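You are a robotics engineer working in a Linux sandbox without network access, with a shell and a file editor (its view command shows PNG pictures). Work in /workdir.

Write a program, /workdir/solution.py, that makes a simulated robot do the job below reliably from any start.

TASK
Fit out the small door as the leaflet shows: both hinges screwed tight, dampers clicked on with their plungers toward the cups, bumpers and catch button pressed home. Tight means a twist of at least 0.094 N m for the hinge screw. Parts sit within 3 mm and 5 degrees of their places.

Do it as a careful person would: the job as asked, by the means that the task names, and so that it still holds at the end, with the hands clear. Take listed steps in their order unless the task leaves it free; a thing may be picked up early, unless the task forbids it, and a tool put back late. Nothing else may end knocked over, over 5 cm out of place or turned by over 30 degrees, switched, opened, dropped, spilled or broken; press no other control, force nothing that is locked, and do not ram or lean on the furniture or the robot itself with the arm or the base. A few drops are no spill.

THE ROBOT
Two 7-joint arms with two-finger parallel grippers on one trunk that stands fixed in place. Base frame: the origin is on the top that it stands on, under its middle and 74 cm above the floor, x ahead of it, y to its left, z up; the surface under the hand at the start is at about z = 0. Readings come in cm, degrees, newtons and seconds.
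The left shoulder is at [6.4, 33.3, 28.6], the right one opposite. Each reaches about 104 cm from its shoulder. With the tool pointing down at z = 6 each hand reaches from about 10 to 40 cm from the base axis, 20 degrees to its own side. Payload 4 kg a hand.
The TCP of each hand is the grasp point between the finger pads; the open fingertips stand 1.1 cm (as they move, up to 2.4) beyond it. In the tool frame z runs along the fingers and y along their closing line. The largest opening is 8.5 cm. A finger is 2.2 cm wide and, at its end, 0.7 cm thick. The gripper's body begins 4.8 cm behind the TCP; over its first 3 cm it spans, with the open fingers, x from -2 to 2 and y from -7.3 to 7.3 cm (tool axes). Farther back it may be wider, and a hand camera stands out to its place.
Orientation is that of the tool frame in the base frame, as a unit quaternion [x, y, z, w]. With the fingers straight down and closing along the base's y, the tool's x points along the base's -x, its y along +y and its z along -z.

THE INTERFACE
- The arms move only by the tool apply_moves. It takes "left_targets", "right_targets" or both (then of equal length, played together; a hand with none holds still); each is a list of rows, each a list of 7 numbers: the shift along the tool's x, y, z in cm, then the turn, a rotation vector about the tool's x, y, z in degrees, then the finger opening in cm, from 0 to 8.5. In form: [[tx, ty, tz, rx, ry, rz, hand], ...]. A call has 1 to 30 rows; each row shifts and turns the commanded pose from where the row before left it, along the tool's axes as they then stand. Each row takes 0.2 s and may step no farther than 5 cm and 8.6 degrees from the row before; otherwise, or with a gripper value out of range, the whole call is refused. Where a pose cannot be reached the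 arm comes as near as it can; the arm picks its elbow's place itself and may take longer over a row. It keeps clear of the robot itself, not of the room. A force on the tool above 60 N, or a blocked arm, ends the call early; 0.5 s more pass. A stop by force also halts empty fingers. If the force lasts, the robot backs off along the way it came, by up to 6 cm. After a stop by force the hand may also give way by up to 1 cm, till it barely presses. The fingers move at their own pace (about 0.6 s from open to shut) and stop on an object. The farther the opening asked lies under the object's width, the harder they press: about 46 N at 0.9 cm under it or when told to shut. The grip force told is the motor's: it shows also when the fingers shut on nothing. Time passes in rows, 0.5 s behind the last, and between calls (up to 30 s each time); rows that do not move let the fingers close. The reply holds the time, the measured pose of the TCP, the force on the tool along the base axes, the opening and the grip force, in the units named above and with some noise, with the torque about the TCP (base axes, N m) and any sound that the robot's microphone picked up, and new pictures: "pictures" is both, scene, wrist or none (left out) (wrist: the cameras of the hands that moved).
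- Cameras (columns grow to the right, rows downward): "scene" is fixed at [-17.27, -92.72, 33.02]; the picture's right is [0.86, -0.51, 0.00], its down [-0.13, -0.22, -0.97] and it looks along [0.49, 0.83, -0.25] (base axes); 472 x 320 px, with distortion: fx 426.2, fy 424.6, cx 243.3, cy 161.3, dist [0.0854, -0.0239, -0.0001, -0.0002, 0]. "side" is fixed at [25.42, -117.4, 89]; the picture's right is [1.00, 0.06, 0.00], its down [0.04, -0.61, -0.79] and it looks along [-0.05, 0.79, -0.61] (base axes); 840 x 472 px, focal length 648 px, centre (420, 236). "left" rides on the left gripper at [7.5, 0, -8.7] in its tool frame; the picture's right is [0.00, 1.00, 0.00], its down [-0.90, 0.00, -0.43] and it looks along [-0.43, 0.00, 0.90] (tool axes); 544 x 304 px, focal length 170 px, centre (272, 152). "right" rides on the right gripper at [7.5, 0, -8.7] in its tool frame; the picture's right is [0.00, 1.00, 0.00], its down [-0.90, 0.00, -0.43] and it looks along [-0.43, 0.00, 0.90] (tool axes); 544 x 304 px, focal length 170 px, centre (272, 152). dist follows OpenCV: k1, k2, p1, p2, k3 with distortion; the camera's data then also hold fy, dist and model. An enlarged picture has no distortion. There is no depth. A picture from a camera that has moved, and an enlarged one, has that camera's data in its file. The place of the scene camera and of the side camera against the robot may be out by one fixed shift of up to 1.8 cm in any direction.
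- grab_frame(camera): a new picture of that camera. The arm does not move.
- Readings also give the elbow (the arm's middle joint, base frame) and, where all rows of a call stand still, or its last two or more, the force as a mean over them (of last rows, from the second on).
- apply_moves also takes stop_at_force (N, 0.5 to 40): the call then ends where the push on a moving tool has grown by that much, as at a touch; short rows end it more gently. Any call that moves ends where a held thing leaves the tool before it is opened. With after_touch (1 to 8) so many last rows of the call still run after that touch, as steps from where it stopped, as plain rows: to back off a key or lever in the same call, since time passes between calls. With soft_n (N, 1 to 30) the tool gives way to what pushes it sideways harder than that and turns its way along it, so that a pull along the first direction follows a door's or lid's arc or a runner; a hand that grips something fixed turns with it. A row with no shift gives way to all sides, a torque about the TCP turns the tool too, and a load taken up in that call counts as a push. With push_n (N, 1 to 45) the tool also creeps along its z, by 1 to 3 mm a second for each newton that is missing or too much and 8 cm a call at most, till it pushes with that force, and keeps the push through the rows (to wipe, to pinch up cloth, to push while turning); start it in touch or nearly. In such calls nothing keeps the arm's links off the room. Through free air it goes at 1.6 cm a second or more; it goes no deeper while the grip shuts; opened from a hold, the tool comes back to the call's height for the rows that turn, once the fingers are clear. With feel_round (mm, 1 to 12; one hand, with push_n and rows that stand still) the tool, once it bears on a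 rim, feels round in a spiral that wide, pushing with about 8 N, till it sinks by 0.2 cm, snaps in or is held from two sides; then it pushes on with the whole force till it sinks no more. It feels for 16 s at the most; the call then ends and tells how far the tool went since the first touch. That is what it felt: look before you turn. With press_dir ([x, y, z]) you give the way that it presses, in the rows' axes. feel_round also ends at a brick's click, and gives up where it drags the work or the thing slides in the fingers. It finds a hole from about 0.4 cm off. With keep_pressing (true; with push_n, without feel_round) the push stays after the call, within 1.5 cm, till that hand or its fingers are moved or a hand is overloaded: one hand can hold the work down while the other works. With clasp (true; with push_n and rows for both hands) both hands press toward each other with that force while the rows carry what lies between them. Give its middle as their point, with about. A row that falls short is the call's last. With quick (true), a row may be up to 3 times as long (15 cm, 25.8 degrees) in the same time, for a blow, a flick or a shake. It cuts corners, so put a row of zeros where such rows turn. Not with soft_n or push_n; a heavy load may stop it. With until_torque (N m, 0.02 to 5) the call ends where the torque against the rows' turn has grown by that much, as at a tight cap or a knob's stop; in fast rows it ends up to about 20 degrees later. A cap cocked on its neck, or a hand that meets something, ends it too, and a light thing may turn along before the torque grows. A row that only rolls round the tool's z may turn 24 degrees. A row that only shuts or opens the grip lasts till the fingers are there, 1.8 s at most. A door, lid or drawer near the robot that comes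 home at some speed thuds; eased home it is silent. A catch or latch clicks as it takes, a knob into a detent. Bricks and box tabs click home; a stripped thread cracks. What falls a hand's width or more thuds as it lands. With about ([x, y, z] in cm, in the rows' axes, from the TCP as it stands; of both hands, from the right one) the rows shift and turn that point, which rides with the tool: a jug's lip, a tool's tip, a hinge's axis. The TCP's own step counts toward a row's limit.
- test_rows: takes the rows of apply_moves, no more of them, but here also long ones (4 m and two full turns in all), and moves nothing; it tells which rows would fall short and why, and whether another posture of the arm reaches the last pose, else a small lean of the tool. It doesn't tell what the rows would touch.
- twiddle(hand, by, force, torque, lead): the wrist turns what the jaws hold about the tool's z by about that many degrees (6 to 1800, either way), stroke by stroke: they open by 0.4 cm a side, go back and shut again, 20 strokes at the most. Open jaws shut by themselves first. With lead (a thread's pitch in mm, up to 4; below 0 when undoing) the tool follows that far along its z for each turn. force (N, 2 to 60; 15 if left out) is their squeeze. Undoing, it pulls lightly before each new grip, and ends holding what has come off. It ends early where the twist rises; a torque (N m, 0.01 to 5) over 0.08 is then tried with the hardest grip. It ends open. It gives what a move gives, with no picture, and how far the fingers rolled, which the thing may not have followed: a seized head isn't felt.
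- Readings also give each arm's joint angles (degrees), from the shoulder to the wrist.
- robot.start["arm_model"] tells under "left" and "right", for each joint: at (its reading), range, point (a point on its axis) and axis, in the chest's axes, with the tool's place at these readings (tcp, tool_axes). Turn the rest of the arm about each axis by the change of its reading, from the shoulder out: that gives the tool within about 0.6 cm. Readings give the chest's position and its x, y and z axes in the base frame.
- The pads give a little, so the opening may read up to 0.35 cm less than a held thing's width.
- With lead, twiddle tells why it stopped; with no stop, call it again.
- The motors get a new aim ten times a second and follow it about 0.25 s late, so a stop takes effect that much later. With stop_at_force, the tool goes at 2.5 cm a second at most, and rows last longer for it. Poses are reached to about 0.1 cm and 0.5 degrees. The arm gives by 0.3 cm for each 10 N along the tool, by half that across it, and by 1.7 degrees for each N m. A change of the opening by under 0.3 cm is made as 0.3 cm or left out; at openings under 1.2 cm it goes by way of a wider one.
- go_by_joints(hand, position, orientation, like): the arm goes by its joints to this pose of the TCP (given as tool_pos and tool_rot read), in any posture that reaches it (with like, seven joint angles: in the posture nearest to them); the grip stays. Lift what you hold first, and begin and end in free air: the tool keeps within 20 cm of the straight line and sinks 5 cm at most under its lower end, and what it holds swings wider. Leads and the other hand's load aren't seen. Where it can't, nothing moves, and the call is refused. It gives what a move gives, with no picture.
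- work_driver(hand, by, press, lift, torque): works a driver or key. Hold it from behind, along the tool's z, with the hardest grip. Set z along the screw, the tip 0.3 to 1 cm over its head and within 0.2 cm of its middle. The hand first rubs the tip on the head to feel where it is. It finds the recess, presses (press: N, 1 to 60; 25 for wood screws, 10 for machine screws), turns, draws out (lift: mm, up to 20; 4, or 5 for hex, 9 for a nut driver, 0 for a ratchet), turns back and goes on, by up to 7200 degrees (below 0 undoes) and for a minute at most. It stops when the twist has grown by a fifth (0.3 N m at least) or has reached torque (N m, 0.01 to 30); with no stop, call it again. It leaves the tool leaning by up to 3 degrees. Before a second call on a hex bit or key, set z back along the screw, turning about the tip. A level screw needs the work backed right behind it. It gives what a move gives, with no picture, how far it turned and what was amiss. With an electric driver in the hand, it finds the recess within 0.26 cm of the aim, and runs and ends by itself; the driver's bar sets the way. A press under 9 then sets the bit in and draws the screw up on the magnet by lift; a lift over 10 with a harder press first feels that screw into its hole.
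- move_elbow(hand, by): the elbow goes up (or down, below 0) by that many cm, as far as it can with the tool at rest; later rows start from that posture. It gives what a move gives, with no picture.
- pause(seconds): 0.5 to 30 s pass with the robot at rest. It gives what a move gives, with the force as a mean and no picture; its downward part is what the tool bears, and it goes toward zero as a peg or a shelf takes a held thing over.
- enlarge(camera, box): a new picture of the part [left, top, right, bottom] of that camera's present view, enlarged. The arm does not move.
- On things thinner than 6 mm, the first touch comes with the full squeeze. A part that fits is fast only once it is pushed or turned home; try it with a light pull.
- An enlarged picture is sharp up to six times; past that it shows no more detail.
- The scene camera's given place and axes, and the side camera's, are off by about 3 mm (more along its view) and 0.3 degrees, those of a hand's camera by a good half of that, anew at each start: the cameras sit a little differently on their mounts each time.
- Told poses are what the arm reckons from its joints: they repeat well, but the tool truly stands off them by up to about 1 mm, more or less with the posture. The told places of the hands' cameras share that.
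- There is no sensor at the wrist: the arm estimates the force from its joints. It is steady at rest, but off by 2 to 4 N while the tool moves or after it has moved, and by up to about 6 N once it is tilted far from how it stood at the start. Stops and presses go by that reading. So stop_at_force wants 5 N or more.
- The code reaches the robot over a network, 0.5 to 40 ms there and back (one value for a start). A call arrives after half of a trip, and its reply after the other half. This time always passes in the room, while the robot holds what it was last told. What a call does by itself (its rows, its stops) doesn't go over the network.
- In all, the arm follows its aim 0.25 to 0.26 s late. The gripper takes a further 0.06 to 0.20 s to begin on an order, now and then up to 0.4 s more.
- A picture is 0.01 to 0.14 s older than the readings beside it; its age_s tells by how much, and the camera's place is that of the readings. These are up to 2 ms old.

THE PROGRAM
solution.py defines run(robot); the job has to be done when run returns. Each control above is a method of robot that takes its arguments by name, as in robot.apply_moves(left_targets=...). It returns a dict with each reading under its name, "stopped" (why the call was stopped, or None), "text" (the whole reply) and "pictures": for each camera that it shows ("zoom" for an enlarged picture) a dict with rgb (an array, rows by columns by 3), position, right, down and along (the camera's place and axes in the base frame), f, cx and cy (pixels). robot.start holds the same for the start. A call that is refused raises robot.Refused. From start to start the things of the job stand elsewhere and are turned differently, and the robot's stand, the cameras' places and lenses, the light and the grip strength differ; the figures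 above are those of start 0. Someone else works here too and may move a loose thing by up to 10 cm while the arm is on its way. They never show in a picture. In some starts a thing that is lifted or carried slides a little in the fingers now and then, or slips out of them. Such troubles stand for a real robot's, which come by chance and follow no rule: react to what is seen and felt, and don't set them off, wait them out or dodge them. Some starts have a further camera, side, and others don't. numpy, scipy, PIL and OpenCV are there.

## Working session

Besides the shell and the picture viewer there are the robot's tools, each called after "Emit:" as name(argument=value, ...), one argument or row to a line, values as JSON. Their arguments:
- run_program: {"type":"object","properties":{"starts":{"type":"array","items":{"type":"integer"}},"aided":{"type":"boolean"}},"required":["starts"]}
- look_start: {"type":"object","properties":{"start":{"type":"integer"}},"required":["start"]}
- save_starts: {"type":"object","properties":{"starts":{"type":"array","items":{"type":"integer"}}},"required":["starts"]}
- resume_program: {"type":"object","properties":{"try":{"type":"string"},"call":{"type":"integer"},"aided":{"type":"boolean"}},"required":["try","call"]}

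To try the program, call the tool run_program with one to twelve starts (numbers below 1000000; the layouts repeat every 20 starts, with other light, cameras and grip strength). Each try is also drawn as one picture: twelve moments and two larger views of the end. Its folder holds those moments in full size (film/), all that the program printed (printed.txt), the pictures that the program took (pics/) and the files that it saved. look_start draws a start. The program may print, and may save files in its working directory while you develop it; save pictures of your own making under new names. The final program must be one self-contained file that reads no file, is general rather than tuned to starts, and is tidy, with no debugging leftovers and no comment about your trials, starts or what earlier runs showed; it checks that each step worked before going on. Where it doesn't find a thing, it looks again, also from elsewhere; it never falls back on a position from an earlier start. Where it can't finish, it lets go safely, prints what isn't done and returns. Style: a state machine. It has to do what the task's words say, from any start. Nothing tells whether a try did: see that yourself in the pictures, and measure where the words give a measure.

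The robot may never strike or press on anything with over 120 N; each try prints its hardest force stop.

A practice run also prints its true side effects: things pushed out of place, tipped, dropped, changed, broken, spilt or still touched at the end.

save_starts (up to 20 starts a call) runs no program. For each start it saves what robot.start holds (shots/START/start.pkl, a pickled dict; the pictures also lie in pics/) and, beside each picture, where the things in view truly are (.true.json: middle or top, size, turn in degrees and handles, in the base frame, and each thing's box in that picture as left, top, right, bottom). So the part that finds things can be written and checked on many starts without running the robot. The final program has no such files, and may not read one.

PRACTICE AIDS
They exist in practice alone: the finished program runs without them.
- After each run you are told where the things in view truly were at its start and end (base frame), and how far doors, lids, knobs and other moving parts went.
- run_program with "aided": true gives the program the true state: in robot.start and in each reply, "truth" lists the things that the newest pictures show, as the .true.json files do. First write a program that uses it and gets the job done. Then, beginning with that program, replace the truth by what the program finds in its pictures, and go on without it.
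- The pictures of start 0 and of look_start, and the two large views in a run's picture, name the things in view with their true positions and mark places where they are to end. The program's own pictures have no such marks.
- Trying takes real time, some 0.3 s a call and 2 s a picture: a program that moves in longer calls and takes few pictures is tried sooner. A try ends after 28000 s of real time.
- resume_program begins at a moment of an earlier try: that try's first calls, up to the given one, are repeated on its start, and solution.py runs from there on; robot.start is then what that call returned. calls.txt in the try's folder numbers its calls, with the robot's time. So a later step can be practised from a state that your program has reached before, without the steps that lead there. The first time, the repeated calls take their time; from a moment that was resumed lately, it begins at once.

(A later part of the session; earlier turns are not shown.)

```bash
cd /workdir; cat src/h_things.py
```

```text
# ----------------------------------------------------------------------------- the things to be handled

FIT, PASS, MOVE = range(3)      # a grasp serves to fit a thing, to pass it to the other hand, or only to move it

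PITCHES = (0, -10, 10, -20, 20, -30, 30, -40, 40, -50, 50)
OFFSETS = (0.0, -0.45, 0.45, -0.85, 0.85)


class Grasp:
    """A way to hold a thing: the tool's pose in the thing's frame and the width between the pads.
    A point of the thing lies between the pads, x off their middle and depth behind their tips."""

    def __init__(self, rot, point, x, depth, width, slack):
        self.tool = Pose(point - rot @ [x, 0.0, fingertip(width) - depth], rot)
        self.point, self.width, self.opening = np.array(point, float), width, round(width + slack, 2)
        self.use, self.cost, self.failures = FIT, 0.6 * abs(x), 0

    @property
    def tips(self):
        return self.tool.at(corners(span(PAD), (0.0,), (fingertip(self.width),)))

    def serving(self, use, cost=0.0):
        self.use, self.cost = use, self.cost + cost
        return self


class Loose(Body):
    """A thing that rests on a ground of some height. The hand looks at it from its standoff
    before it takes it, knows it where it fits with its likeness, and frees it by its lift.
    Its play tells how far it may shift and turn between the pads."""

    standoff, likeness, lift = 3.0, 0.45, 2.5

    def __init__(self, name, solid, pose, ground):
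        super().__init__(solid, pose)
        self.name, self.whole, self.ground = name, solid, ground

    @property
    def middle(self):
        return self.pose.at(self.solid.middles[0])

    def awkward_grasps(self):
        return ()

    def to_put_down(self, grasp):
        """A copy of it in the posture in which it is to be put down from a grasp."""
        return copy(self)


class Large(Loose):
    """A hinge or a damper, which may lie askew. It is sought within its reach, where its least area shows.
    Each of its handles is a point, the axis along which the fingers close on it, and the width there."""

    def __init__(self, pose, room):
        super().__init__(type(self).__name__.lower(), self.shape, pose, 0.0)
        self.ground = ground_at(self.middle, room.grounds)

    @classmethod
    def lying(cls, ground, *rots):
        return [Pose((ground - (cls.shape.corners @ rot[2]).min()) * UP, rot) for rot in rots]

    @staticmethod
    def sight(sight, point):
        return sight

    def fit(self, sights, spread):
        """Moves it to where some pictures show it, and tells how clearly they do."""
        guess, middle = self.pose, self.solid.corners.mean(0)

        def place(x):
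            rot = rot_z(x[3]) @ guess.rot @ rot_y(x[4]) @ rot_x(x[5])
            return Pose(guess.at(middle) + x[:3] - rot @ middle, rot)

        self.pose, _ = fit(self.solid, place, spread, sights, 0.01)
        return clarity(self.solid, self.pose, sights)

    def refit(self, view, room):
        point = np.r_[self.middle[:2], self.ground]
        return self.fit([self.sight(sight_of(view, point, room, self), point)], (0.5, 0.5, 0.1, 4.0, 1.0, 1.0))

    def awkward_grasps(self):
        """Shallow grasps by any handle, with the fingers hardly opened, for a thing in a tight corner."""
        for (point, axis, width), side in product(self.handles, (-1, 1)):
            across = side * self.pose.rot[:, axis]
            tilt = self.pose.rot.T @ from_vector(swing(level(heading(across)), across))
            for pitch, roll, depth, slack in product(PITCHES[:9], (0, -12, 12), (-0.1, 0.3), (0.6, 1.2)):
                if abs(across[2]) < 0.7:
                    rot = tilt @ aim(heading(across) - 90.0, pitch) @ rot_x(roll)
                    cost = 3.0 + 0.1 * (abs(roll) + width) - depth - slack
                    yield Grasp(rot, point, 0.0, depth, width, slack).serving(MOVE, cost)


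class Hinge(Large):
    shape, reach, least_area, likeness, askew = HINGE, 9.0, 5.0, 0.25, 1.0
    play = 0.7, 0.1, 0.01, 1.0, 8.0, 1.0
    handles = [((along, 0.0, 0.87), 1, 1.5) for along in (3.0, 4.2, 5.4, 6.8)] + [((0.0, 0.0, -0.6), 1, 6.22)]

    @classmethod
    def rests(cls, ground):
        sunk = [Pose((ground + 0.2) * UP, rot_y(3.0))] * (ground > 0.0)
        return cls.lying(ground, rot_y(-4.0), rot_y(16.0)) + sunk

    def grasps(self):
        for yaw, pitch, along, x in product((0, 180), PITCHES[:9], (3.6, 4.6), (0.0, 0.5)):
            yield Grasp(aim(yaw, pitch), (along, 0.0, 0.95), x * np.sign(pitch), 0.6, 1.5, 1.8).serving(FIT, along - 3.6)


class Damper(Large):
    shape, reach, least_area, likeness, askew = DAMPER, 5.0, 1.0, 0.25, 0.1
    play = 0.6, 0.1, 0.01, 1.0, 8.0, 1.0
    handles = [((along, 0.0, -0.6), 1, 2.2) for along in (-1.4, 0.0, 1.4)]
    handles += [((0.6, 0.0, -0.6), 0, 4.4), ((0.0, 0.0, -1.0), 2, 2.0), ((2.9, 0.0, -0.6), 1, 1.32), ((2.9, 0.0, -0.6), 2, 0.74)]

    @staticmethod
    def sight(sight, point):
        return Sight(sight.view, black(sight.view, point), sight.hiders)

    @classmethod
    def rests(cls, ground):
        on_rail = [Pose((RAIL_TOP + 1.3) * UP)] * (ground == BOARD_TOP)
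        return cls.lying(ground, *(rot_x(roll) for roll in (0, 90, 180, 270))) + on_rail

    def grasps(self):
        """The grasps across its sides and, where it has fallen over, across its ends."""
        for yaw, pitch in product((0, 180), PITCHES[:9]):
            yield self.offered(yaw, pitch)
        for yaw, roll in product((90, -90), range(90, 271, 15)):
            yield Grasp(rot_x(roll) @ aim(yaw), (0.6, 0.0, -0.6), 0.0, 0.4, 4.4, 1.2).serving(PASS)

    def offered(self, yaw, pitch):
        """A grasp from above."""
        return Grasp(aim(yaw, pitch), (0.0, 0.0, -0.5), 0.01 * pitch, 0.45, 2.2, 1.2)


class Driver(Loose):
    """The electric screwdriver. It is held so that its bar does not hide the bit from the camera."""

    standoff, lift = 4.0, 9.5

    def __init__(self, pose):
        super().__init__("screwdriver", DRIVER_ZONE, pose, 0.0)
        self.whole = DRIVER_IN_HAND

    def grasps(self):
        for yaw in (90.0, -90.0):
            yield Grasp(aim(yaw), (0.0, 0.0, -2.3), 0.0, fingertip(4.2), 4.2, 2.0)

    def refit(self, view, room):
        self.pose, score = fit_driver(view, self.pose)
        return score


class Part(Loose):
    """A screw, bumper or button, tilted so far from upright. Of one that stands in a hole, only the cap shows."""

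    standoff, lift = 0.0, 2.0
    play = 0.5, 0.08, 0.01, 7.0, 10.0, 0.1

    def __init__(self, peg, pose, tilt, ground):
        in_hole = not tilt and pose.pos[2] - ground < peg.tip - 0.2
        super().__init__(peg.name, peg.cap if in_hole else peg.solid, pose, ground)
        self.peg, self.whole, self.tilt = peg, peg.solid, tilt

    def fit(self, sight, reach, angle):
        """Moves it to where a picture shows it, and tells how well it fits there."""
        self.pose, score = fit(self.solid, slide(self.pose), (reach, reach, angle if self.tilt % 180 else 0.1), [sight])
        return score

    def refit(self, view, room):
        sight = sight_of(view, np.r_[self.pose.pos[:2], self.ground], room, self)
        share = sight.share(self.solid, self.pose)
        return HIDDEN + (self.fit(sight, 0.45, 12.0) - HIDDEN) / share if share > 0.2 else self.likeness

    def grasps(self):
        """The grasps across its head or its stem."""
        peg, inward, lies = self.peg, self.pose.rot.T, self.tilt % 180
        along = heading(self.pose.rot[:, 2]) if lies else self.pose.yaw
        for yaw, pitch, x in product(range(0, 360, 180 if lies else 20), PITCHES + (-60,), OFFSETS):
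            rot = inward @ aim(along + yaw, pitch)
            head = Grasp(rot, (0.0, 0.0, 0.0), x, 0.36 if lies and peg is BUTTON else 0.25, 2.0 * peg.radius, 0.9)
            upright = rot[2, 2] < -0.7 and head.tips[:, 2].min() + peg.tip > 0.7
            stem_hidden = 0.07 * max(0.0, -pitch)
            yield head.serving(FIT, 2.0 * (1.0 + rot[2, 2]) + stem_hidden) if upright else head.serving(MOVE)
            stem = Grasp(rot, (0.0, 0.0, 0.28 - peg.tip), x, 0.28, STEM, 1.0)
            if self.tilt == 180.0 and stem.tips[:, 2].max() < -peg.head / 2 - 0.22:
                yield stem.serving(PASS, 0.06 * max(0.0, 30.0 - abs(pitch)))
        if 75.0 < self.tilt < 100.0:
            point = np.array([0.0, 0.0, 0.3 - peg.tip])
            depth = min(0.4, self.pose.at(point)[2] - self.ground - 0.03)
            for yaw, side in ((0.0, -1.0), (180.0, 1.0)):
                x = side * (PAD - (0.42 if peg is SCREW else 0.3))
                yield Grasp(inward @ aim(along + yaw), point, x, depth, STEM, 1.0).serving(PASS, -0.5 * side)

    def awkward_grasps(self):
        """Grasps from any side, on whatever comes between the pads, for a part in a tight corner."""
        if self.tilt == 180.0:
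            for yaw, pitch, x, bite in product(range(0, 360, 10), range(-30, 31, 5), (-0.85, 0.0, 0.85), (0.28, 0.19)):
                if 2.0 * bite + self.peg.radius * np.tan(np.radians(abs(pitch))) < self.peg.tip - self.peg.head / 2:
                    stem = Grasp(self.pose.rot.T @ aim(yaw, pitch), (0.0, 0.0, bite - self.peg.tip), x, bite, STEM, 1.0)
                    yield stem.serving(MOVE, 3.0 - 5.0 * bite)
        points = self.pose.at(self.solid.points)
        middle = self.pose.pos if self.tilt % 180 == 0 else points.mean(0)
        for yaw, pitch, roll in product(range(0, 360, 15), PITCHES + (-5, 5, -15, 15), (0, -8, 8)):
            rot = aim(yaw, pitch) @ rot_x(roll)
            local = (points - middle) @ rot
            reach = np.ptp(local[:, 1]) / 2 + 0.4 + PAD_THICKNESS
            for x in OFFSETS + (-1.15, 1.15):
                lowest = middle[2] - x * rot[2, 0] - PAD * abs(rot[2, 0]) - reach * abs(rot[2, 1])
                depth = (self.ground + 0.06 - lowest) / rot[2, 2]
                inside = np.minimum(PAD - np.abs(local[:, 0] + x), depth - local[:, 2])
                held, near = local[inside > 0.17], local[inside > -0.1]
                if len(held) > 8 and np.ptp(held[:, 1]) > max(0.45, np.ptp(near[:, 1]) - 0.2):
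                    ends = [held[side * held[:, 1] > (side * held[:, 1]).max() - 0.05].mean(0) for side in (-1, 1)]
                    skew = np.linalg.norm(swing(ends[1] - ends[0], (0.0, 1.0, 0.0)))
                    point, width = middle + rot[:, 1] * (ends[0][1] + ends[1][1]) / 2, np.ptp(held[:, 1])
                    grasp = Grasp(self.pose.rot.T @ rot, self.pose.local(point), x, depth, width, 0.7 + -width % 0.25)
                    yield grasp.serving(MOVE, 2.0 + 0.1 * (abs(roll) + skew) + 12.0 * max(0.0, 0.45 - len(held) / len(points)))

    def to_put_down(self, grasp):
        """Where the fingers allow, a bumper that rests on its tip is laid level, so that its stem can be taken."""
        flat = rot_y(self.tilt - 90.0)
        if self.peg is BUMPER and 0.0 < self.tilt < 90.0 and (grasp.tips @ (self.pose.rot @ flat)[2]).min() > -BUMPER.radius:
            return Part(BUMPER, self.pose @ Pose(np.zeros(3), flat), 90.0, self.ground)
        return copy(self)

    def offered(self, yaw, pitch):
        """A grasp from above that leaves the stem to the other hand."""
        depth = self.peg.tip - 0.9 - 0.005 * abs(pitch)
        return Grasp(aim(yaw, pitch), (0.0, 0.0, 0.0), 0.75 * np.sign(pitch), depth, 2.0 * self.peg.radius, 0.8)
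```

```bash
cd /workdir; cat src/l_fit.py
```

```text
# ----------------------------------------------------------------------------- fitting things to the door

class Place:
    """Where a thing goes: a seat on the door or on the hinge of another place, the marks there
    that the camera aims by, and the step from the seat to a face that the thing can be tapped on."""

    def __init__(self, name, number, hinge, seat, marks, tap, peg=None):
        self.name, self.label, self.hinge, self.seat, self.tap, self.peg = name, f"{name} {number}", hinge, seat, tap, peg
        self.key, self.base = f"fitted {self.label}", hinge.key if hinge else "door"
        self.marks, self.yaws = np.atleast_2d(marks), range(0, 360, 20 if peg else 360)

    def above(self, height):
        """The place for a tool that works so high above the seat, and may be turned any way."""
        twin = copy(self)
        twin.seat, twin.yaws = self.seat.raised(height), range(0, 360, 20)
        return twin


def leaflet_places():
    """The places in the leaflet's order. A small part's seat is where its tip is level with the door's face."""
    def in_door(peg, number, hole):
        return Place(peg.name, number, None, Pose(hole + peg.tip * UP), hole, (0.0, -1.9, 0.0), peg)

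    hinges = [Place("hinge", k + 1, None, Pose(HINGE_SEATS[k] + FLANGE * UP, rot_z(-90.0)),
                    SCREW_HOLES[2 * k:2 * k + 2], (0.0, 5.0, 1.13)) for k in range(2)]
    screws = [Place("screw", 2 * k + j + 1, hinges[k], Pose(hole + (SCREW.tip - FLANGE) * UP),
                    [hole, hole, -hole, CUP], (-3.5, 0.0, 0.0), SCREW) for k in range(2) for j, hole in enumerate(FLANGE_HOLES)]
    dampers = [Place("damper", k + 1, hinges[k], Pose((4.9, 0.0, 2.87), rot_z(180.0)),
                     [*FLANGE_HOLES, (7.2, 0.0, ARM_TOP)], (0.0, 0.96, 0.64)) for k in range(2)]
    bumpers = [in_door(BUMPER, k + 1, hole) for k, hole in enumerate(BUMPER_HOLES)]
    return hinges + screws + dampers + bumpers + [in_door(BUTTON, 1, BUTTON_HOLE)]


PRESSES = (15.0, 25.0, 35.0, 45.0)
ASKEW = 9.0               # the most that a loose hinge may be turned in its cup
PEG_DEPTH = 0.9           # how far a bumper or button goes into its hole
CLICK = 0.15              # how far above its home a push fit begins to hold


def round_about(pose):
    """A tool pose, and where else to try when a thing does not go in there; first along the closing line."""
    across = heading(pose.rot[:, 1])
    return [pose] + [pose.shifted(reach * level(across + way + 30.0 * (number % 2)))
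                     for number, reach in enumerate((0.1, 0.17, 0.2)) for way in (0, 180, 60, 240, 120, 300)]


def side_to_side(pose):
    """A tool pose, and others to either side of it along the closing line."""
    return [pose.shifted(reach * level(heading(pose.rot[:, 1]))) for reach in (0.0, 0.12, -0.12, 0.24, -0.24, 0.36, -0.36,
                                                                               0.06, -0.06, 0.18, -0.18)]


class Fitter(Handler):
    """Fits what a hand holds to its place."""

    def __init__(self, robot):
        super().__init__(robot)
        self.fast = set()       # the labels of the places where the thing is screwed tight or snapped home

    def seats(self, place):
        base = self.things[place.base].pose if place.base in self.things else self.seats(place.hinge)[0]
        return [(base @ place.seat).nudged(turned=(0.0, 0.0, yaw)) for yaw in place.yaws]

    def in_the_way(self, place):
        """The loose things that lie too near a place to be left there."""
        solid = place.peg.solid if place.peg else DAMPER if place.hinge else HINGE
        filled = boxes_of([Body(solid, self.seats(place)[0])])
        return [thing for thing in self.room.loose if gaps(boxes_of([thing]), filled, 3.0).min() < 2.3]

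    def bring(self, hand, place, grasp, step):
        """Takes the hand to a step off a place, in the axes of its base. Gives the function that tells the tool's pose at the seat."""
        base = self.things[place.base]
        for _, pose in self.seatings(self.use(hand), grasp, self.seats(place), DOOR_TOP)[:8]:
            if hand.travel(pose.shifted(base.pose.rot @ step)):
                hand.check_load()
                seat = base.pose.inverse() @ pose @ grasp.tool.inverse()
                return lambda: base.pose @ seat @ grasp.tool
        raise Stuck(f"the {hand.name} hand can't get to the place of {place.label}")

    def tap(self, hand, place, seated):
        """Feels for the face beside a place. Gives a tool pose at which the load's lowest point is at height 0."""
        pose = seated().shifted(self.things[place.base].pose.rot @ place.tap)
        face = (pose @ hand.load.pose).at(hand.held.whole.corners)[:, 2].min()
        hand.go(pose.raised(1.8))
        hand.line(pose.raised(0.7), 0.3, stop_at_force=8.0)
        if hand.feel(pose, 0.8) is None:
            raise Failed(f"the {hand.held.name} does not stand out of the fingers")
        touch = hand.touch.raised(-face)
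        hand.move(hand.goal.raised(1.5))
        return touch

    def locate(self, place, view):
        """Corrects where the door is by a close view of a place on it; tells whether the view shows that place."""
        base, door = self.things[place.base], self.things["door"].pose
        if base.solid is HINGE:
            pose, score = fit_seated_hinge(view, base.pose, [body for body in self.room.fittings if body is not base])
            unmoved = np.linalg.norm(pose.pos - base.pose.pos) < 0.35 and abs(wrap(pose.yaw - base.pose.yaw)) < 3.0
            square = score > (0.7 if unmoved else 1.0) * CLEAR and abs(wrap(pose.yaw - self.seats(place.hinge)[0].yaw)) < ASKEW
            if square:
                self.place_door(door.shifted((pose.at(CUP) - self.seats(place.hinge)[0].at(CUP)) * (1.0, 1.0, 0.0)))
                base.pose = pose
            return square
        marks = door.at(place.marks)
        holes = np.vstack([find_holes(view, DOOR_TOP, marks.mean(0), 4.5, cap) for cap in (255.0, 130.0, 85.0, 55.0)])
        ours, theirs = pair_up(marks, holes, 1.0)
        if len(ours) == len(marks):
            change = fit_flat(marks, holes[theirs])
            turned = abs(change.yaw) > 0.8
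            self.place_door(change @ door if turned else door.shifted(holes[theirs].mean(0) - marks.mean(0)))
        return len(ours) == len(marks)

    def sight(self, hand, place, seated, heights):
        """Looks at a place past the load, and finds the door anew if the place is not there."""
        for attempt in range(3):
            marks = self.things[place.base].pose.at(place.marks)
            around = np.vstack([ring(*mark, 0.8 + 0.4 * attempt, 8)[0] for mark in marks])
            hand.peek(seated(), around, np.array(heights) + 1.5 * attempt)
            shown = [around, hand.goal.at(hand.load.pose.at(hand.held.whole.middles))]
            view = hand.look(np.vstack(shown), 1.1, 40.0)
            hand.check_load()
            if self.locate(place, view):
                return view
            if attempt == 1:
                self.find_door_again(hand)
        screws = self.room.named("fitted screw")
        if place.hinge and all(np.linalg.norm(screw.pose.pos - marks.mean(0)) > 8.0 for screw in screws):
            raise self.missed(place.hinge, "has moved in its cup")
        raise Failed(f"the place of {place.label} is not to be seen")

    def show(self, hand):
        """A view of the load against the door's plain face."""
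        door, tip = self.things["door"].pose, hand.load.pose.at(hand.held.whole.middles[0])
        spots = [door.at((x, y, 0.0)) for x, y in product((0.0, -6.0, 6.0), (1.0, 4.0))]
        spots.sort(key=lambda spot: any(np.linalg.norm(spot - other.pose.pos) < 5.0 for other in self.room.loose))
        for spot, rot in product(spots, (aim(lean_and_yaw(hand.goal.rot)[1]), hand.goal.rot)):
            pose = Pose(spot - rot @ (tip + 12.0 * unit(tip - CAMERA.pos)), rot)
            if hand.kin.reaches([pose])[0] and hand.spare([pose], None, hand.load)[0] > 0.5 and hand.travel(pose):
                break
        view = hand.look(hand.goal.at(hand.load.pose.at(hand.held.whole.corners)), 1.4)
        hand.check_load()
        return view

    def take_aim(self, hand, place):
        """Brings the load above its place, finds how it sits in the hand, and gives the tool's pose at the seat."""
        seated = self.bring(hand, place, hand.grasp, place.tap + 2.5 * UP)
        for _ in range(3):
            self.sight(hand, place, seated, (2.5, 4.0, 6.0) if place.name == "hinge" else (1.3, 2.2, 3.5))
            touch = self.tap(hand, place, seated)
            tool, score = fit_held(hand.held.whole, hand.grasp, self.show(hand), hand.held.play, touch)
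            if score < (FAINT if place.peg else CLEAR):
                raise Failed(f"the {hand.held.name} does not sit in the hand as it should")
            turned = np.linalg.norm(to_vector(tool.rot.T @ hand.grasp.tool.rot))
            hand.grasp.tool = tool
            if turned < 6.0:
                break
        step = (2.6 if place.name == "hinge" else 1.8) * UP
        if not any(hand.travel(seated().shifted(step), loose) for loose in (False, True)):
            seated = self.bring(hand, place, hand.grasp, step)
        return seated()

    def sink(self, hand, probes, above, beyond, proud, firm=0.26):
        """Lowers the load from above one pose after another, until it snaps home
        or stops less than so proud of the pose. Gives the pose at which it did."""
        hand.snapped = False
        for probe in probes:
            hand.move(probe.raised(above))
            short = hand.feel(probe, beyond, firm=firm, step=min(0.15, firm / 2))
            hand.check_load()
            if short is None or short < proud or hand.snapped:
                return probe
            hand.move(hand.goal.raised(max(probe.pos[2] + above - hand.goal.pos[2], 0.2)))
        raise Failed(f"the {hand.held.name} does not go in")

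    def note(self, place, solid, height=0.0):
        """Takes note of a thing at its place."""
        body = self.things[place.key] = Body(solid, self.seats(place)[0].raised(height))
        return body

    def missed(self, place, how):
        """Takes note that a thing is not at its place after all, and gives the trouble to raise."""
        body = self.things.pop(place.key)
        return Lost(Loose(place.name, body.solid, body.pose, DOOR_TOP), body.pose.at(body.solid.middles[0]), how)

    def fit_hinge(self, hand, place):
        self.sink(hand, round_about(self.take_aim(hand, place)), 1.6, 0.3, 0.6, 0.45)
        self.let_go(hand)
        hinge = self.note(place, HINGE)
        view = hand.look(hinge.pose.at(HINGE.corners), 0.5, 35.0)
        pose, score = fit_seated_hinge(view, hinge.pose, [])
        if score < CLEAR or np.linalg.norm(pose.pos - hinge.pose.pos) > 0.4 or abs(wrap(pose.yaw - hinge.pose.yaw)) > ASKEW / 2:
            raise self.missed(place, "does not sit in its cup")
        hinge.pose = pose

    def fit_screw(self, hand, place):
        """Sets a screw through the flange, and starts it in the hole below so that its thread holds it against a tug.
        The loose hinge turns in its cup as the stem draws it square, and to either side of that."""
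        self.sink(hand, round_about(self.take_aim(hand, place)), 0.75, 0.45, 0.13, 0.21)
        square, entry, tool = self.seats(place.hinge)[0], hand.goal @ hand.load.pose, hand.grasp.tool
        hole, floor = (square @ place.seat).pos, hand.goal.pos[2]
        way = unit(np.cross(UP, hole - square.at(CUP)))
        for aside in (hole - self.seats(place)[0].pos) @ way + np.array([0.0, 0.13, -0.13, 0.26, -0.26, 0.0]):
            probe = entry.shifted(aside * way)
            hand.line(probe @ tool)
            hand.play([probe.nudged(-0.15 * UP, -angle * UP) @ tool for angle in (0.0, 8.0, 16.0)])
            held = hand.pose.pos[2] < floor + 0.12 and hand.tug()
            hand.line(hand.goal.raised(floor - hand.goal.pos[2]))
            hand.check_load()
            if held:
                self.let_go(hand)
                return self.note(place, SCREW.solid)
        hand.line(entry @ tool)
        hand.line(hand.goal.raised(1.0), 0.15)
        raise Failed("the screw does not take hold")

    def fit_damper(self, hand, place):
        """Sets a damper astride its hinge's arm."""
        self.sink(hand, side_to_side(self.take_aim(hand, place)), 1.1, 0.0, 0.33)
        self.let_go(hand)
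        self.note(place, DAMPER, CLICK)

    def fit_peg(self, hand, place):
        """Sets a bumper or button in its hole."""
        self.sink(hand, round_about(self.take_aim(hand, place).raised(-0.6)), 1.05, 0.0, 0.3)
        self.let_go(hand)
        body = self.note(place, place.peg.solid, CLICK - PEG_DEPTH)
        if fit_standing(place.peg, body.pose, hand.look(body.pose.pos, 2.2))[1] < FAINT:
            raise self.missed(place, "does not stand in its hole")

    def dropped_in(self, place):
        """Looks whether a small part that was lost stands in the hole of a place, and takes note of it if so."""
        height = 0.0 if place.hinge else CLICK - PEG_DEPTH
        view = self.closer(self.seats(place)[0].pos, 21.0, 5.0, 25.0)
        if view and place.hinge:
            self.locate(place, view)
        there = view and fit_standing(place.peg, self.seats(place)[0].raised(height), view)[1] > 2.0 * FAINT
        return there and self.note(place, place.peg.solid, height)

    def press_home(self, place):
        """Presses a damper, bumper or button home with the shut fingertips. One that does not snap counts as loose again."""
        top = place.above((place.peg.top - PEG_DEPTH if place.peg else 0.0) + 0.6)
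        ways = [(cost + 0.2 * pitch, hand, tips) for pitch in (0.0, 15.0, 30.0) for hand in self.hands
                for tips in [Grasp(aim(0.0, pitch), np.zeros(3), PAD * np.sign(pitch), 0.0, 0.0, 0.0)]
                for cost, _ in self.seatings(hand, tips, self.seats(top), DOOR_TOP) or [(99.0, None)]]
        _, hand, tips = min(ways, key=lambda way: way[0])
        hand.grip(0.0)
        home = self.bring(hand, top, tips, 1.5 * UP)().raised(-0.6)
        hand.move(home.raised(1.0))
        hand.snapped = False
        if hand.feel(home, 0.3) is None:
            hand.move(home.raised(2.5))
            raise self.missed(place, "is not at its place")
        hand.press(PRESSES)
        hand.move(hand.goal.raised(2.5))
        if not hand.snapped:
            pose = self.things.pop(place.key).pose
            self.room.loose.append(Part(place.peg, pose, 0.0, DOOR_TOP) if place.peg else Damper(pose, self.room))
            raise Failed(f"{place.label} does not snap home")
```

```bash
cd /workdir; cat src/j_survey.py src/j_track.py; cat tools/dbg.py tools/res.py tools/e18.py tools/off.py; cat tools/resume.txt
```

```text
# ----------------------------------------------------------------------------- surveying the table

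class Bench:
    """The two hands and the room, and the ways of finding things in it."""

    def __init__(self, robot):
        self.robot = robot
        self.left, self.right = self.hands = Hand(robot, "left"), Hand(robot, "right")
        self.left.other, self.right.other = self.right, self.left
        self.room = self.left.room = self.right.room = Room([hand.kin.shoulder for hand in self.hands])
        self.things = self.room.things

    def use(self, hand):
        """Gets the other hand out of this one's way."""
        hand.other.park()
        return hand

    def nearest_hand(self, point):
        return self.left if point[1] > -5.0 else self.right

    def overviews(self, near, density, hand=None):
        """Yields wide views from above, those nearest to a place first, each with its middle."""
        places = [np.array([x, y, 0.0]) for x in (26.0, 35.0) for y in (-48.0, -28.0, -8.0, 8.0, 28.0, 48.0)]
        for place in sorted(places, key=lambda place: np.linalg.norm(place[:2] - near[:2])):
            viewer = self.use(hand or self.nearest_hand(place))
            if viewer.travel(Pose(place + (1.0, 0.0, 32.0), aim(180.0))):
                yield viewer.look(place + corners(span(20.0), span(22.0), (0.0,)), 0.0, density), place

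    def scan(self, what, near, density, finder):
        """Looks from one place after another until the finder finds something."""
        for view, place in self.overviews(np.array(near), density):
            found = finder(view, place)
            if found is not None:
                return found
        raise Failed(f"{what} not found")

    def place_door(self, door):
        """Takes note of where the door is, and of what is fitted to it."""
        if "door" in self.things:
            change = door @ self.things["door"].pose.inverse()
            for body in self.room.named("door", "fitted"):
                body.pose = change @ body.pose
        else:
            self.things["door"] = Body(DOOR, door)

    def find_door(self):
        def finder(view, place):
            door = match_door(find_holes(view, DOOR_TOP, place, 32.0))
            return door and (door, view)

        middle, found = np.array([34.0, -2.0, 0.0]), None
        if self.use(self.left).travel(Pose(middle + (-2.0, 0.0, 36.0), aim(-90.0, -8.0))):
            found = finder(self.left.look(middle + corners(span(29.0), span(26.0), (0.0,)), 0.0, 10.0), middle)
        door, view = found or self.scan("the door", middle, 13.0, finder)
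        self.place_door(door)
        return view

    def calibrate(self, hand):
        """Finds the mount and the colour cast of a hand's camera from the door."""
        door, views = self.things["door"].pose, []
        outward = heading(door.pos - self.use(hand).kin.shoulder)
        for yaw, pitch in ((60.0, 0.0), (140.0, -25.0), (220.0, 20.0), (300.0, -10.0)):
            stations = [Eye.station(door.pos, distance, aim(outward + yaw, share * pitch), 16.0)
                        for share, distance in ((1.0, 38.0), (0.6, 38.0), (1.0, 42.0), (0.3, 42.0), (0.0, 44.0))]
            if any(hand.kin.reaches([s])[0] and hand.spare([s])[0] > 1.0 and hand.travel(s) for s in stations):
                views.append(hand.look(door.at(DOOR_HOLES), 1.0, 13.0))
        hand.eye.mount, door, miss = calibrate(views, door)
        if miss > 0.06:
            raise Failed(f"the {hand.name} camera's views of the door disagree")
        hand.eye.white = views[0].white + whiteness(views[0], door)
        self.place_door(Pose(np.r_[door.pos[:2], DOOR_TOP], door.rot))

    def find_drivers(self):
        def finder(view, place):
            driver = find_driver(view, DRIVER, DRIVER_TOP, green, place, 28.0)
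            other = find_driver(view, HAND_DRIVER, HAND_DRIVER_TOP, orange, place, 28.0)
            return driver and other and (driver, other, view)

        driver, other, view = self.scan("the screwdrivers", (35.0, -28.0), 8.0, finder)
        block = find_block([view], driver, other)
        self.things["driver"] = Driver(Pose(driver.pos, block.rot))
        self.things["hand driver"] = Body(HAND_DRIVER_ZONE, Pose(other.pos, block.rot))
        self.things["block"] = Body(BLOCK, block)

    def find_board(self, name, solid, near):
        self.things.pop(name, None)
        known = list(self.things.values())
        pose = self.scan(f"the {name}", near, 15.0, lambda view, place: find_board(view, solid, place, 28.0, known))
        self.things[name] = Body(solid, pose)

    def survey(self):
        """Finds the things that stand on the table, and calibrates both cameras."""
        for hand in self.hands:
            hand.line(Pose(np.r_[hand.goal.pos[:2], max(31.0, hand.goal.pos[2])], hand.goal.rot))
        self.things["unknown"] = Body(UNKNOWN, Pose(np.zeros(3)))
        view = self.find_door()
        self.left.eye.white = view.white + whiteness(view, self.things["door"].pose)
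        door = [self.things["door"]]
        leaflet = find_leaflet(view.balanced(self.left.eye.white), (50.0, 0.0), 40.0, door)
        leaflet = leaflet or self.scan("the leaflet", (35.0, 0.0), 8.0, lambda v, place: find_leaflet(v, place, 45.0, door))
        self.things["leaflet"] = Body(LEAFLET_ZONE, leaflet)
        self.find_drivers()
        del self.things["unknown"]
        self.calibrate(self.right)
        self.calibrate(self.left)
        self.find_board("hinge board", HINGE_BOARD, (35.0, 28.0))
        self.find_drivers()
        self.find_board("screw board", SCREW_BOARD, (26.0, -28.0))


# ----------------------------------------------------------------------------- keeping track of loose things

LARGE_STOCK = {"hinge": 2, "damper": 2}
SMALL_STOCK = {SCREW.name: 4, BUMPER.name: 2, BUTTON.name: 1}


class Finder(Bench):
    """Finds the loose things, and finds them again when they are not where they were."""

    def known(self, name):
        return [thing for thing in self.room.loose if thing.name == name]

    def count(self, name):
        """How many things of a kind are fitted, in a hand or known to lie somewhere."""
        things = self.room.loose + [hand.held for hand in self.hands if hand.held]
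        return sum(thing.name == name for thing in things) + len(self.room.named(f"fitted {name}"))

    def lacking(self, stock):
        """The names of the things of a stock that are not accounted for."""
        return [name for name, number in stock.items() for _ in range(number - self.count(name))]

    def under(self, point):
        return np.r_[point[:2], ground_at(point, self.room.grounds)]

    def closer(self, point, distance, margin, lean, unlike=None):
        """A close view of a point by whichever hand can get one."""
        hand = self.nearest_hand(point)
        return (hand.look_at(point, distance, margin, lean, unlike)
                or hand.other.look_at(point, distance, margin, lean, unlike))

    def inspect(self, point, stock):
        """Takes note of the thing of a stock that rests near a point, if there is one."""
        distance, margin = (24.0, 6.5) if stock is LARGE_STOCK else (21.0, 2.6)
        first = self.closer(point + 0.4 * UP, distance, margin, 10.0)
        if first is None:
            return
        views = list(filter(None, (first, self.closer(point + 0.4 * UP, distance, margin, 45.0, first))))
        if stock is LARGE_STOCK:
            thing = identify_large(views, point, self.room)
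        else:
            thing = identify_small(views, point, self.room, self.lacking(stock))
        if thing:
            self.room.loose[:] = [other for other in self.room.loose if np.linalg.norm(other.pose.pos - thing.pose.pos) > 0.7]
            self.room.loose.append(thing)

    def strays(self, view, middle, stock):
        """The points in a view where an unknown thing of a stock may rest, the likeliest first."""
        room, scale = self.room, view.scale(middle)
        least, usual, most = (1.5, 12.0, 80.0) if stock is LARGE_STOCK else (0.2, 1.3, 7.0)
        found = blobs(view, unlike_ground(view, scale, room.grounds, room.fittings + room.loose), scale, room.grounds)
        found.sort(key=lambda blob: 0.03 * np.linalg.norm(blob[0] - middle) - min(1.0, blob[1] / usual))
        return [point for point, area in found if least < area < most and np.linalg.norm(point - middle) < 20.0]

    def sweep(self, place, stock, blanks):
        """Looks down on a place and inspects what shows there; what has twice been a blank is left out."""
        view, earlier = self.nearest_hand(place).look_at(place, 35.0, 17.0, density=16.0), len(blanks)

        def fresh(point):
            repeats = [k for k, blank in enumerate(blanks) if np.linalg.norm(point - blank) < 1.0]
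            return len(repeats) < 2 and all(k < earlier for k in repeats)

        while view and (lacking := len(self.lacking(stock))):
            point = next(filter(fresh, self.strays(view, place, stock)), None)
            if point is None:
                return
            self.inspect(point, stock)
            if len(self.lacking(stock)) >= lacking:
                blanks.append(point)

    def find(self, stock, near):
        """Looks for what is lacking of a stock, first round a place and then all over the table.
        Where one kind is too many, one of that kind may have been mistaken."""
        places = [self.under(near + (x, y, 0.0)) for x in range(-48, 49, 12) for y in range(-112, 113, 14)]
        places = [place for place in places if 6.0 < place[0] < 54.0 and abs(place[1] + 6.0) < 60.0]
        places.sort(key=lambda place: -np.linalg.norm(place - near))
        blanks, checked = [], []
        while self.lacking(stock):
            doubtful = [thing for thing in self.room.loose
                        if thing.name in stock and self.count(thing.name) > stock[thing.name] and thing not in checked]
            if doubtful:
                self.room.forget(doubtful[-1])
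                self.inspect(self.under(doubtful[-1].middle), stock)
                checked += self.room.loose[-1:]
            elif places:
                self.sweep(places.pop(), stock, blanks)
            else:
                raise Failed(f"not found: {', '.join(self.lacking(stock))}")

    def find_door_again(self, hand):
        door = self.things["door"].pose
        known = [body for body in self.room.fittings if body not in self.room.named("fitted")]
        for lean in (0.0, 20.0):
            view = hand.look_at(door.pos, 42.0, 26.0, lean, density=10.0)
            pose = view and fit_door(view, door, known)
            if pose:
                return self.place_door(pose)
        raise Failed("the door is not to be found")


import pickle, time, io, os, traceback
np.set_printoptions(precision=2, suppress=True, linewidth=170)
_log = open('log.txt','w')
def log(*a):
    print(f'[{CLOCK[0]} {CLOCK[1]:.0f}s]', *a, file=_log, flush=True)
CLOCK = [0, 0.0]; TRUTH = []; LAST = [None]
class Counted:
    def __init__(s, robot): s._r, s.start, s.Refused = robot, robot.start, robot.Refused; LAST[0] = robot.start
    def __getattr__(s, name):
        def call(**k):
            try: r = getattr(s._r, name)(**k)
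            except s._r.Refused as e:
                log('  REFUSED', name, str(e)[:160]); raise
            CLOCK[0] += 1; CLOCK[1] = r.get('t', CLOCK[1]) or CLOCK[1]
            if 'left_tool_pos' in r: LAST[0] = r
            if r.get('truth'): TRUTH[:] = r['truth']
            if r.get('stopped'): log('   stopped', name, r['stopped'])
            for l in r['text'].split('\n'):
                if l.startswith('heard'): log('  ', l)
            return r
        return call
def save(name, pic):
    cv2.imwrite(name+'.png', pic['rgb'][..., ::-1])
def fixed_zoom(robot, cam, P, k, name):
    pic = robot.start['pictures'].get(cam) or robot.grab_frame(camera=cam)['pictures'][cam]
    H, W = pic['rgb'].shape[:2]
    d = np.asarray(P, float) - pic['position']; z = d @ pic['along']
    u, v = pic['cx'] + pic['f']*(d @ pic['right'])/z, pic['cy'] + pic['f']*(d @ pic['down'])/z
    w, h = W/k, H/k
    l = float(np.clip(u-w/2, 0, W-w)); t = float(np.clip(v-h/2, 0, H-h))
    save(name, robot.enlarge(camera=cam, box=[l, t, l+w, t+h])['pictures']['zoom'])
def keep(name, view):
    cv2.imwrite(name+'.png', np.clip(view.rgb[..., ::-1]+0.5,0,255).astype(np.uint8)); pickle.dump({k: v for k, v in view.__dict__.items() if k in ('f','centre','gap','white')} | dict(told=(view.told.pos, view.told.rot), camera=(view.camera.pos, view.camera.rot), tool=(view.tool.pos, view.tool.rot), load=view.load and (_names()[id(view.load.solid)], view.load.pose.pos, view.load.pose.rot)), open(name+'.pkl', 'wb'))
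def say(A, tag):
    r = A.reply; extra = [l for l in r['text'].split('\n') if not any(l.startswith(k) for k in ('t:', 'chest', 'left_', 'right_', 'left joints', 'right joints', 'truth'))]
    log(tag, A.pose.pos, 'F', A.force, 'gap', A.gap, [e[:110] for e in extra] or '')

# checkpoints: constants and classes are stored by name
_G = globals()
def _names():
    return {id(v): k for k, v in _G.items() if isinstance(v, (Solid, Peg, type)) and getattr(v, '__module__', '') == _G['__name__']} | {id(getattr(p, a)): f'{n}.{a}' for n, p in (('SCREW', SCREW), ('BUMPER', BUMPER), ('BUTTON', BUTTON)) for a in ('solid', 'cap')}
def checkpoint(B, name):
    names = _names()
    class P(pickle.Pickler):
        def persistent_id(s, o): return 'robot' if isinstance(o, Counted) else names.get(id(o))
        def reducer_override(s, o):
            if isinstance(o, State): return (getattr, (State, o.name))
            if type(o).__module__ == _G['__name__'] and not isinstance(o, type): return (object.__new__, (type(o),), o.__dict__)
            return NotImplemented
    for h in B.hands: h.reply = {k: v for k, v in h.reply.items() if k != 'pictures'}
    with open(f'ck_{name}.pkl', 'wb') as f: P(f).dump((B, list(CLOCK)))
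    with open('ck.txt', 'a') as f: print(name, CLOCK[1], *LAST[0]['left_tool_pos'], *LAST[0]['right_tool_pos'], file=f)
def restore(robot, path):
    class U(pickle.Unpickler):
        def persistent_load(s, k): return robot if k == 'robot' else eval(k, _G)
    B, CLOCK[:] = U(open(path, 'rb')).load()
    return B

_wr = Arm.rehearse
def _would(self, poses):
    t = _wr(self, poses) if self.robot else ''
    if 'short' in t: log('  SHORT', self.goal.pos, '->', poses[-1].pos, *lean_and_yaw(poses[-1].rot), self.joints, len(poses), t[:200])
    return t
Arm.rehearse = _would
_wt = Hand.way_to
def _way(self, goal, loose=False):
    t=time.process_time(); p=_wt(self, goal, loose); t=time.process_time()-t
    if p is None or t>1.5: log('  way', self.name, self.goal.pos, '->', goal.pos, lean_and_yaw(goal.rot)[0], round(lean_and_yaw(goal.rot)[1]), p and len(p), f'{t:.1f}s')
    return p
Hand.way_to = _way
_pl = Arm.play
def _play(self, poses, **o):
    g0 = self.goal
    ok = _pl(self, poses, **o)
    if not ok and not o: log('  HELD', self.name, g0.pos, '->', poses[-1].pos, 'at', self.pose.pos, np.array(self.off(poses[-1])), self.reply['stopped'], self.joints, self.force)
    return ok
Arm.play = _play
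_lk = Eye.look
def _look(self, *a, **k):
    v = _lk(self, *a, **k); v.name = f'v{CLOCK[0]:04d}'; keep(v.name, v); return v
Eye.look = _look

def _short(x):
    if isinstance(x, Pose): return f'{x.pos}y{x.yaw:.1f}t{np.linalg.norm(swing(UP, x.rot[:,2])):.1f}'
    if isinstance(x, (float, np.floating)): return f'{x:.2f}'
    if isinstance(x, (tuple, list)): return "" if len(x) > 4 and isinstance(x[0], Body) else "(" + " ".join(_short(y) for y in x) + ")"
    if isinstance(x, Part): return f'{x.name}{x.tilt:.0f}@{_short(x.pose)}'
    if isinstance(x, Loose): return f'{x.name}@{_short(x.pose)}'
    if isinstance(x, Hand): return x.name
    if isinstance(x, Place): return x.label
    if isinstance(x, View): return getattr(x, 'name', 'view')
    if isinstance(x, Grasp): return f"{'FPM'[x.use]}w{x.width:.1f}c{x.cost:.1f}"
    if isinstance(x, (np.ndarray, bool, np.bool_, int, str, type(None))): return str(x)
    return '.'
def trace(owner, name, args=True, pre=False):
    f = owner[name] if isinstance(owner, dict) else getattr(owner, name)
    def g(*a, **k):
        shown = _short(a[0 if isinstance(owner, dict) or owner is Arm or issubclass(owner, Loose) else 1:]) if args else ''
        if pre: log(' >', name, shown)
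        r = f(*a, **k)
        if not pre: log(' =', name, shown, '->', _short(r))
        return r
    if isinstance(owner, dict): owner[name] = g
    else: setattr(owner, name, g)
def true_near(p, reach=4.0):
    t = [t for t in TRUTH if 'size' in t and np.linalg.norm(np.array(t['centre']) - p) < reach and 'door' not in t['name']]
    return '; '.join(f"{x['name'][:9]} {x['centre']} {x['yaw']} {x['tilt']}" for x in t)
for _c in (Large, Part, Driver): trace(_c, 'refit')
for _n in ('fit_seated_hinge', 'fit_offered', 'fit_standing', 'fit_door', 'identify_small', 'identify_large'): trace(_G, _n)
trace(Arm, 'press')
_fh = fit_held
def fit_held(solid, grasp, view, spread, touch):
    tool, score = _fh(solid, grasp, view, spread, touch); views = [view]
    a, b = grasp.tool.inverse(), tool.inverse()
    log(' = held', _short(views), 'shift', b.at(grasp.point) - a.at(grasp.point), 'turn', to_vector(b.rot @ a.rot.T), f'score {score:.2f}')
    pickle.dump(dict(solid=_names()[id(solid)], tool=(grasp.tool.pos, grasp.tool.rot), point=grasp.point, views=[v.name for v in views], spread=spread, touch=touch and (touch.pos, touch.rot), out=(tool.pos, tool.rot)), open(f'held{CLOCK[0]:04d}.pkl', 'wb'))
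    return tool, score
_pk = Handler.pick
def _pick(self, hand, thing, grasp):
    p = thing.pose @ grasp.tool
    log(' > pick', _short((hand, thing, grasp)), 'lean', lean_and_yaw(p.rot)[0].round(), 'yaw', round(lean_and_yaw(p.rot)[1]), 'spare', hand.access([p], grasp.opening, thing.ground, [thing]))
    _pk(self, hand, thing, grasp); log('   lifted gap', hand.gap)
Handler.pick = _pick
_fl = Arm.feel; STEPS = []
def _feel(self, pose, beyond, *a, **k):
    STEPS.clear(); r = _fl(self, pose, beyond, *a, **k)
    log('   feel', self.name, pose.pos, '->', _short(r), '| ' + ' '.join(STEPS[-5:]))
    return r
Arm.feel = _feel
_pl2 = Arm.play
def _play2(self, poses, **o):
    ok = _pl2(self, poses, **o); e = (self.pose.pos - poses[-1].pos) * 100
    STEPS.append(f'({e[0]:.0f},{e[1]:.0f},{e[2]:.0f};{self.force[2]:.0f})')
    if o.get('push_n'): log('   push', o['push_n'], self.pose.pos, self.force)
    return ok
Arm.play = _play2
_gr = Arm.grip
def _grip(self, opening):
    g = _gr(self, opening)
    if opening == 0: log('   grip', self.name, g, self.force)
    return g
Arm.grip = _grip
_st = Job.step
STOP = [lambda job, state: False]
def _step(self, state):
    if state is State.CHOOSE: checkpoint(self, f'{CLOCK[0]:04d}')
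    else: log('STATE', state.name, self.place and self.place.label, f'cpu {time.process_time():.0f}')
    if STOP[0](self, state): return State.END
    return _st(self, state)
Job.step = _step
_rc = Job.recover
def _recover(self, state, trouble):
    log('TROUBLE', trouble); return _rc(self, state, trouble)
Job.recover = _recover
def resumed(robot, path):
    robot = Counted(robot); now = robot.start; job = restore(robot, path)
    for h in job.hands: h.reply = now if f'{h.name}_tool_pos' in now else h.reply
    return job
trace(_G, 'find_bit')
_tk = Arm.take
def _take(self, reply):
    r = _tk(self, reply)
    if 'turned' in reply['text'] or 'twist' in reply['text'] or 'recess' in reply['text']: say(self, '   driver')
    return r
Arm.take = _take
LAB = []
TROUBLES = [0]
_rc2 = Job.recover
def _recover2(self, state, trouble):
    TROUBLES[0] += 1; return _rc2(self, state, trouble)
Job.recover = _recover2

trace(Fitter, 'sink', args=False)

trace(Screwer, 'tap_driver'); trace(Fitter, 'dropped_in'); trace(Handler, 'nudge', pre=True)
_tg = Arm.tug
def _tug(self):
    p0, g0, f0 = self.pose.pos, self.goal.pos, self.force
    r = _tg(self); log(f'   tugged {r} from {p0} e {100*(p0-g0)} F {f0} -> lag {100*(self.goal.pos-self.pose.pos)[2]:.0f} dF {(self.idle-self.force)[2]:.1f}')
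    return r
Arm.tug = _tug
def run(robot):
    now = robot.start; best = (9e9, None, 0)
    for line in open('/workdir/tools/resume.txt'):
        d, more = line.split()
        for row in open(f'/workdir/runs/{d}/ck.txt'):
            v = row.split(); x = np.array(v[1:], float)
            e = np.linalg.norm(x[1:] - np.r_[now['left_tool_pos'], now['right_tool_pos']]) + 0.3 * abs(x[0] - now['t'])
            best = min(best, (e, f'/workdir/runs/{d}/ck_{v[0]}.pkl', int(more)))
    job = resumed(robot, best[1]); log('RESUME', best)
    places = leaflet_places()
    job.steps = [(State.FIT, place) for place in places[:6]] + [(State.DRIVE, place) for place in places[2:6]]
    job.steps += [(kind, place) for place in places[6:] for kind in (State.FIT, State.PRESS)]
    job.failures, job.clearings, job.nudging = Counter(), Counter(), None
    by = {p.label: p for _, p in job.steps}
    job.place = job.place and by[job.place.label]; job.begun = {by[p.label] for p in job.begun}
    for h in job.hands: h.__dict__.setdefault('snapped', False)
    n = len(job.open_steps())
    STOP[0] = lambda job, state: TROUBLES[0] >= 8 or (state is State.CHOOSE and len(job.open_steps()) <= n - best[2] and best[2] < n and not job.holder)
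    job.run(State.CHOOSE)
def run(robot):
    STOP[0] = lambda job, state: TROUBLES[0] >= 25
    Job(Counted(robot)).run()
# offline: all sources + checkpoints + saved views
import glob, os, sys
os.makedirs('/tmp/offwork',exist_ok=True); os.chdir('/tmp/offwork')
exec(open('/tmp/h1.py').read().replace("exec(open('/workdir/tools/lv.py').read())", open('/workdir/tools/lv.py').read().replace('[a-h]_*.py','[a-z]_*.py')))
exec(open('/workdir/tools/dbg.py').read())
def log(*a):
    if VERBOSE[0]: print(*a)
VERBOSE=[False]
def R(run): return run if run.startswith('/') else glob.glob('/workdir/runs/'+run)[0]
def ck(run, call):
    fs=sorted(glob.glob(R(run)+'/ck_*.pkl')); f=[f for f in fs if int(f[-8:-4])<=call][-1]
    return restore(None, f)
def W(run, n):
    v=V(R(run), f'v{n:04d}'); v.name=f'v{n:04d}'; return v
fit_held=_fh
043_start1013 4
```

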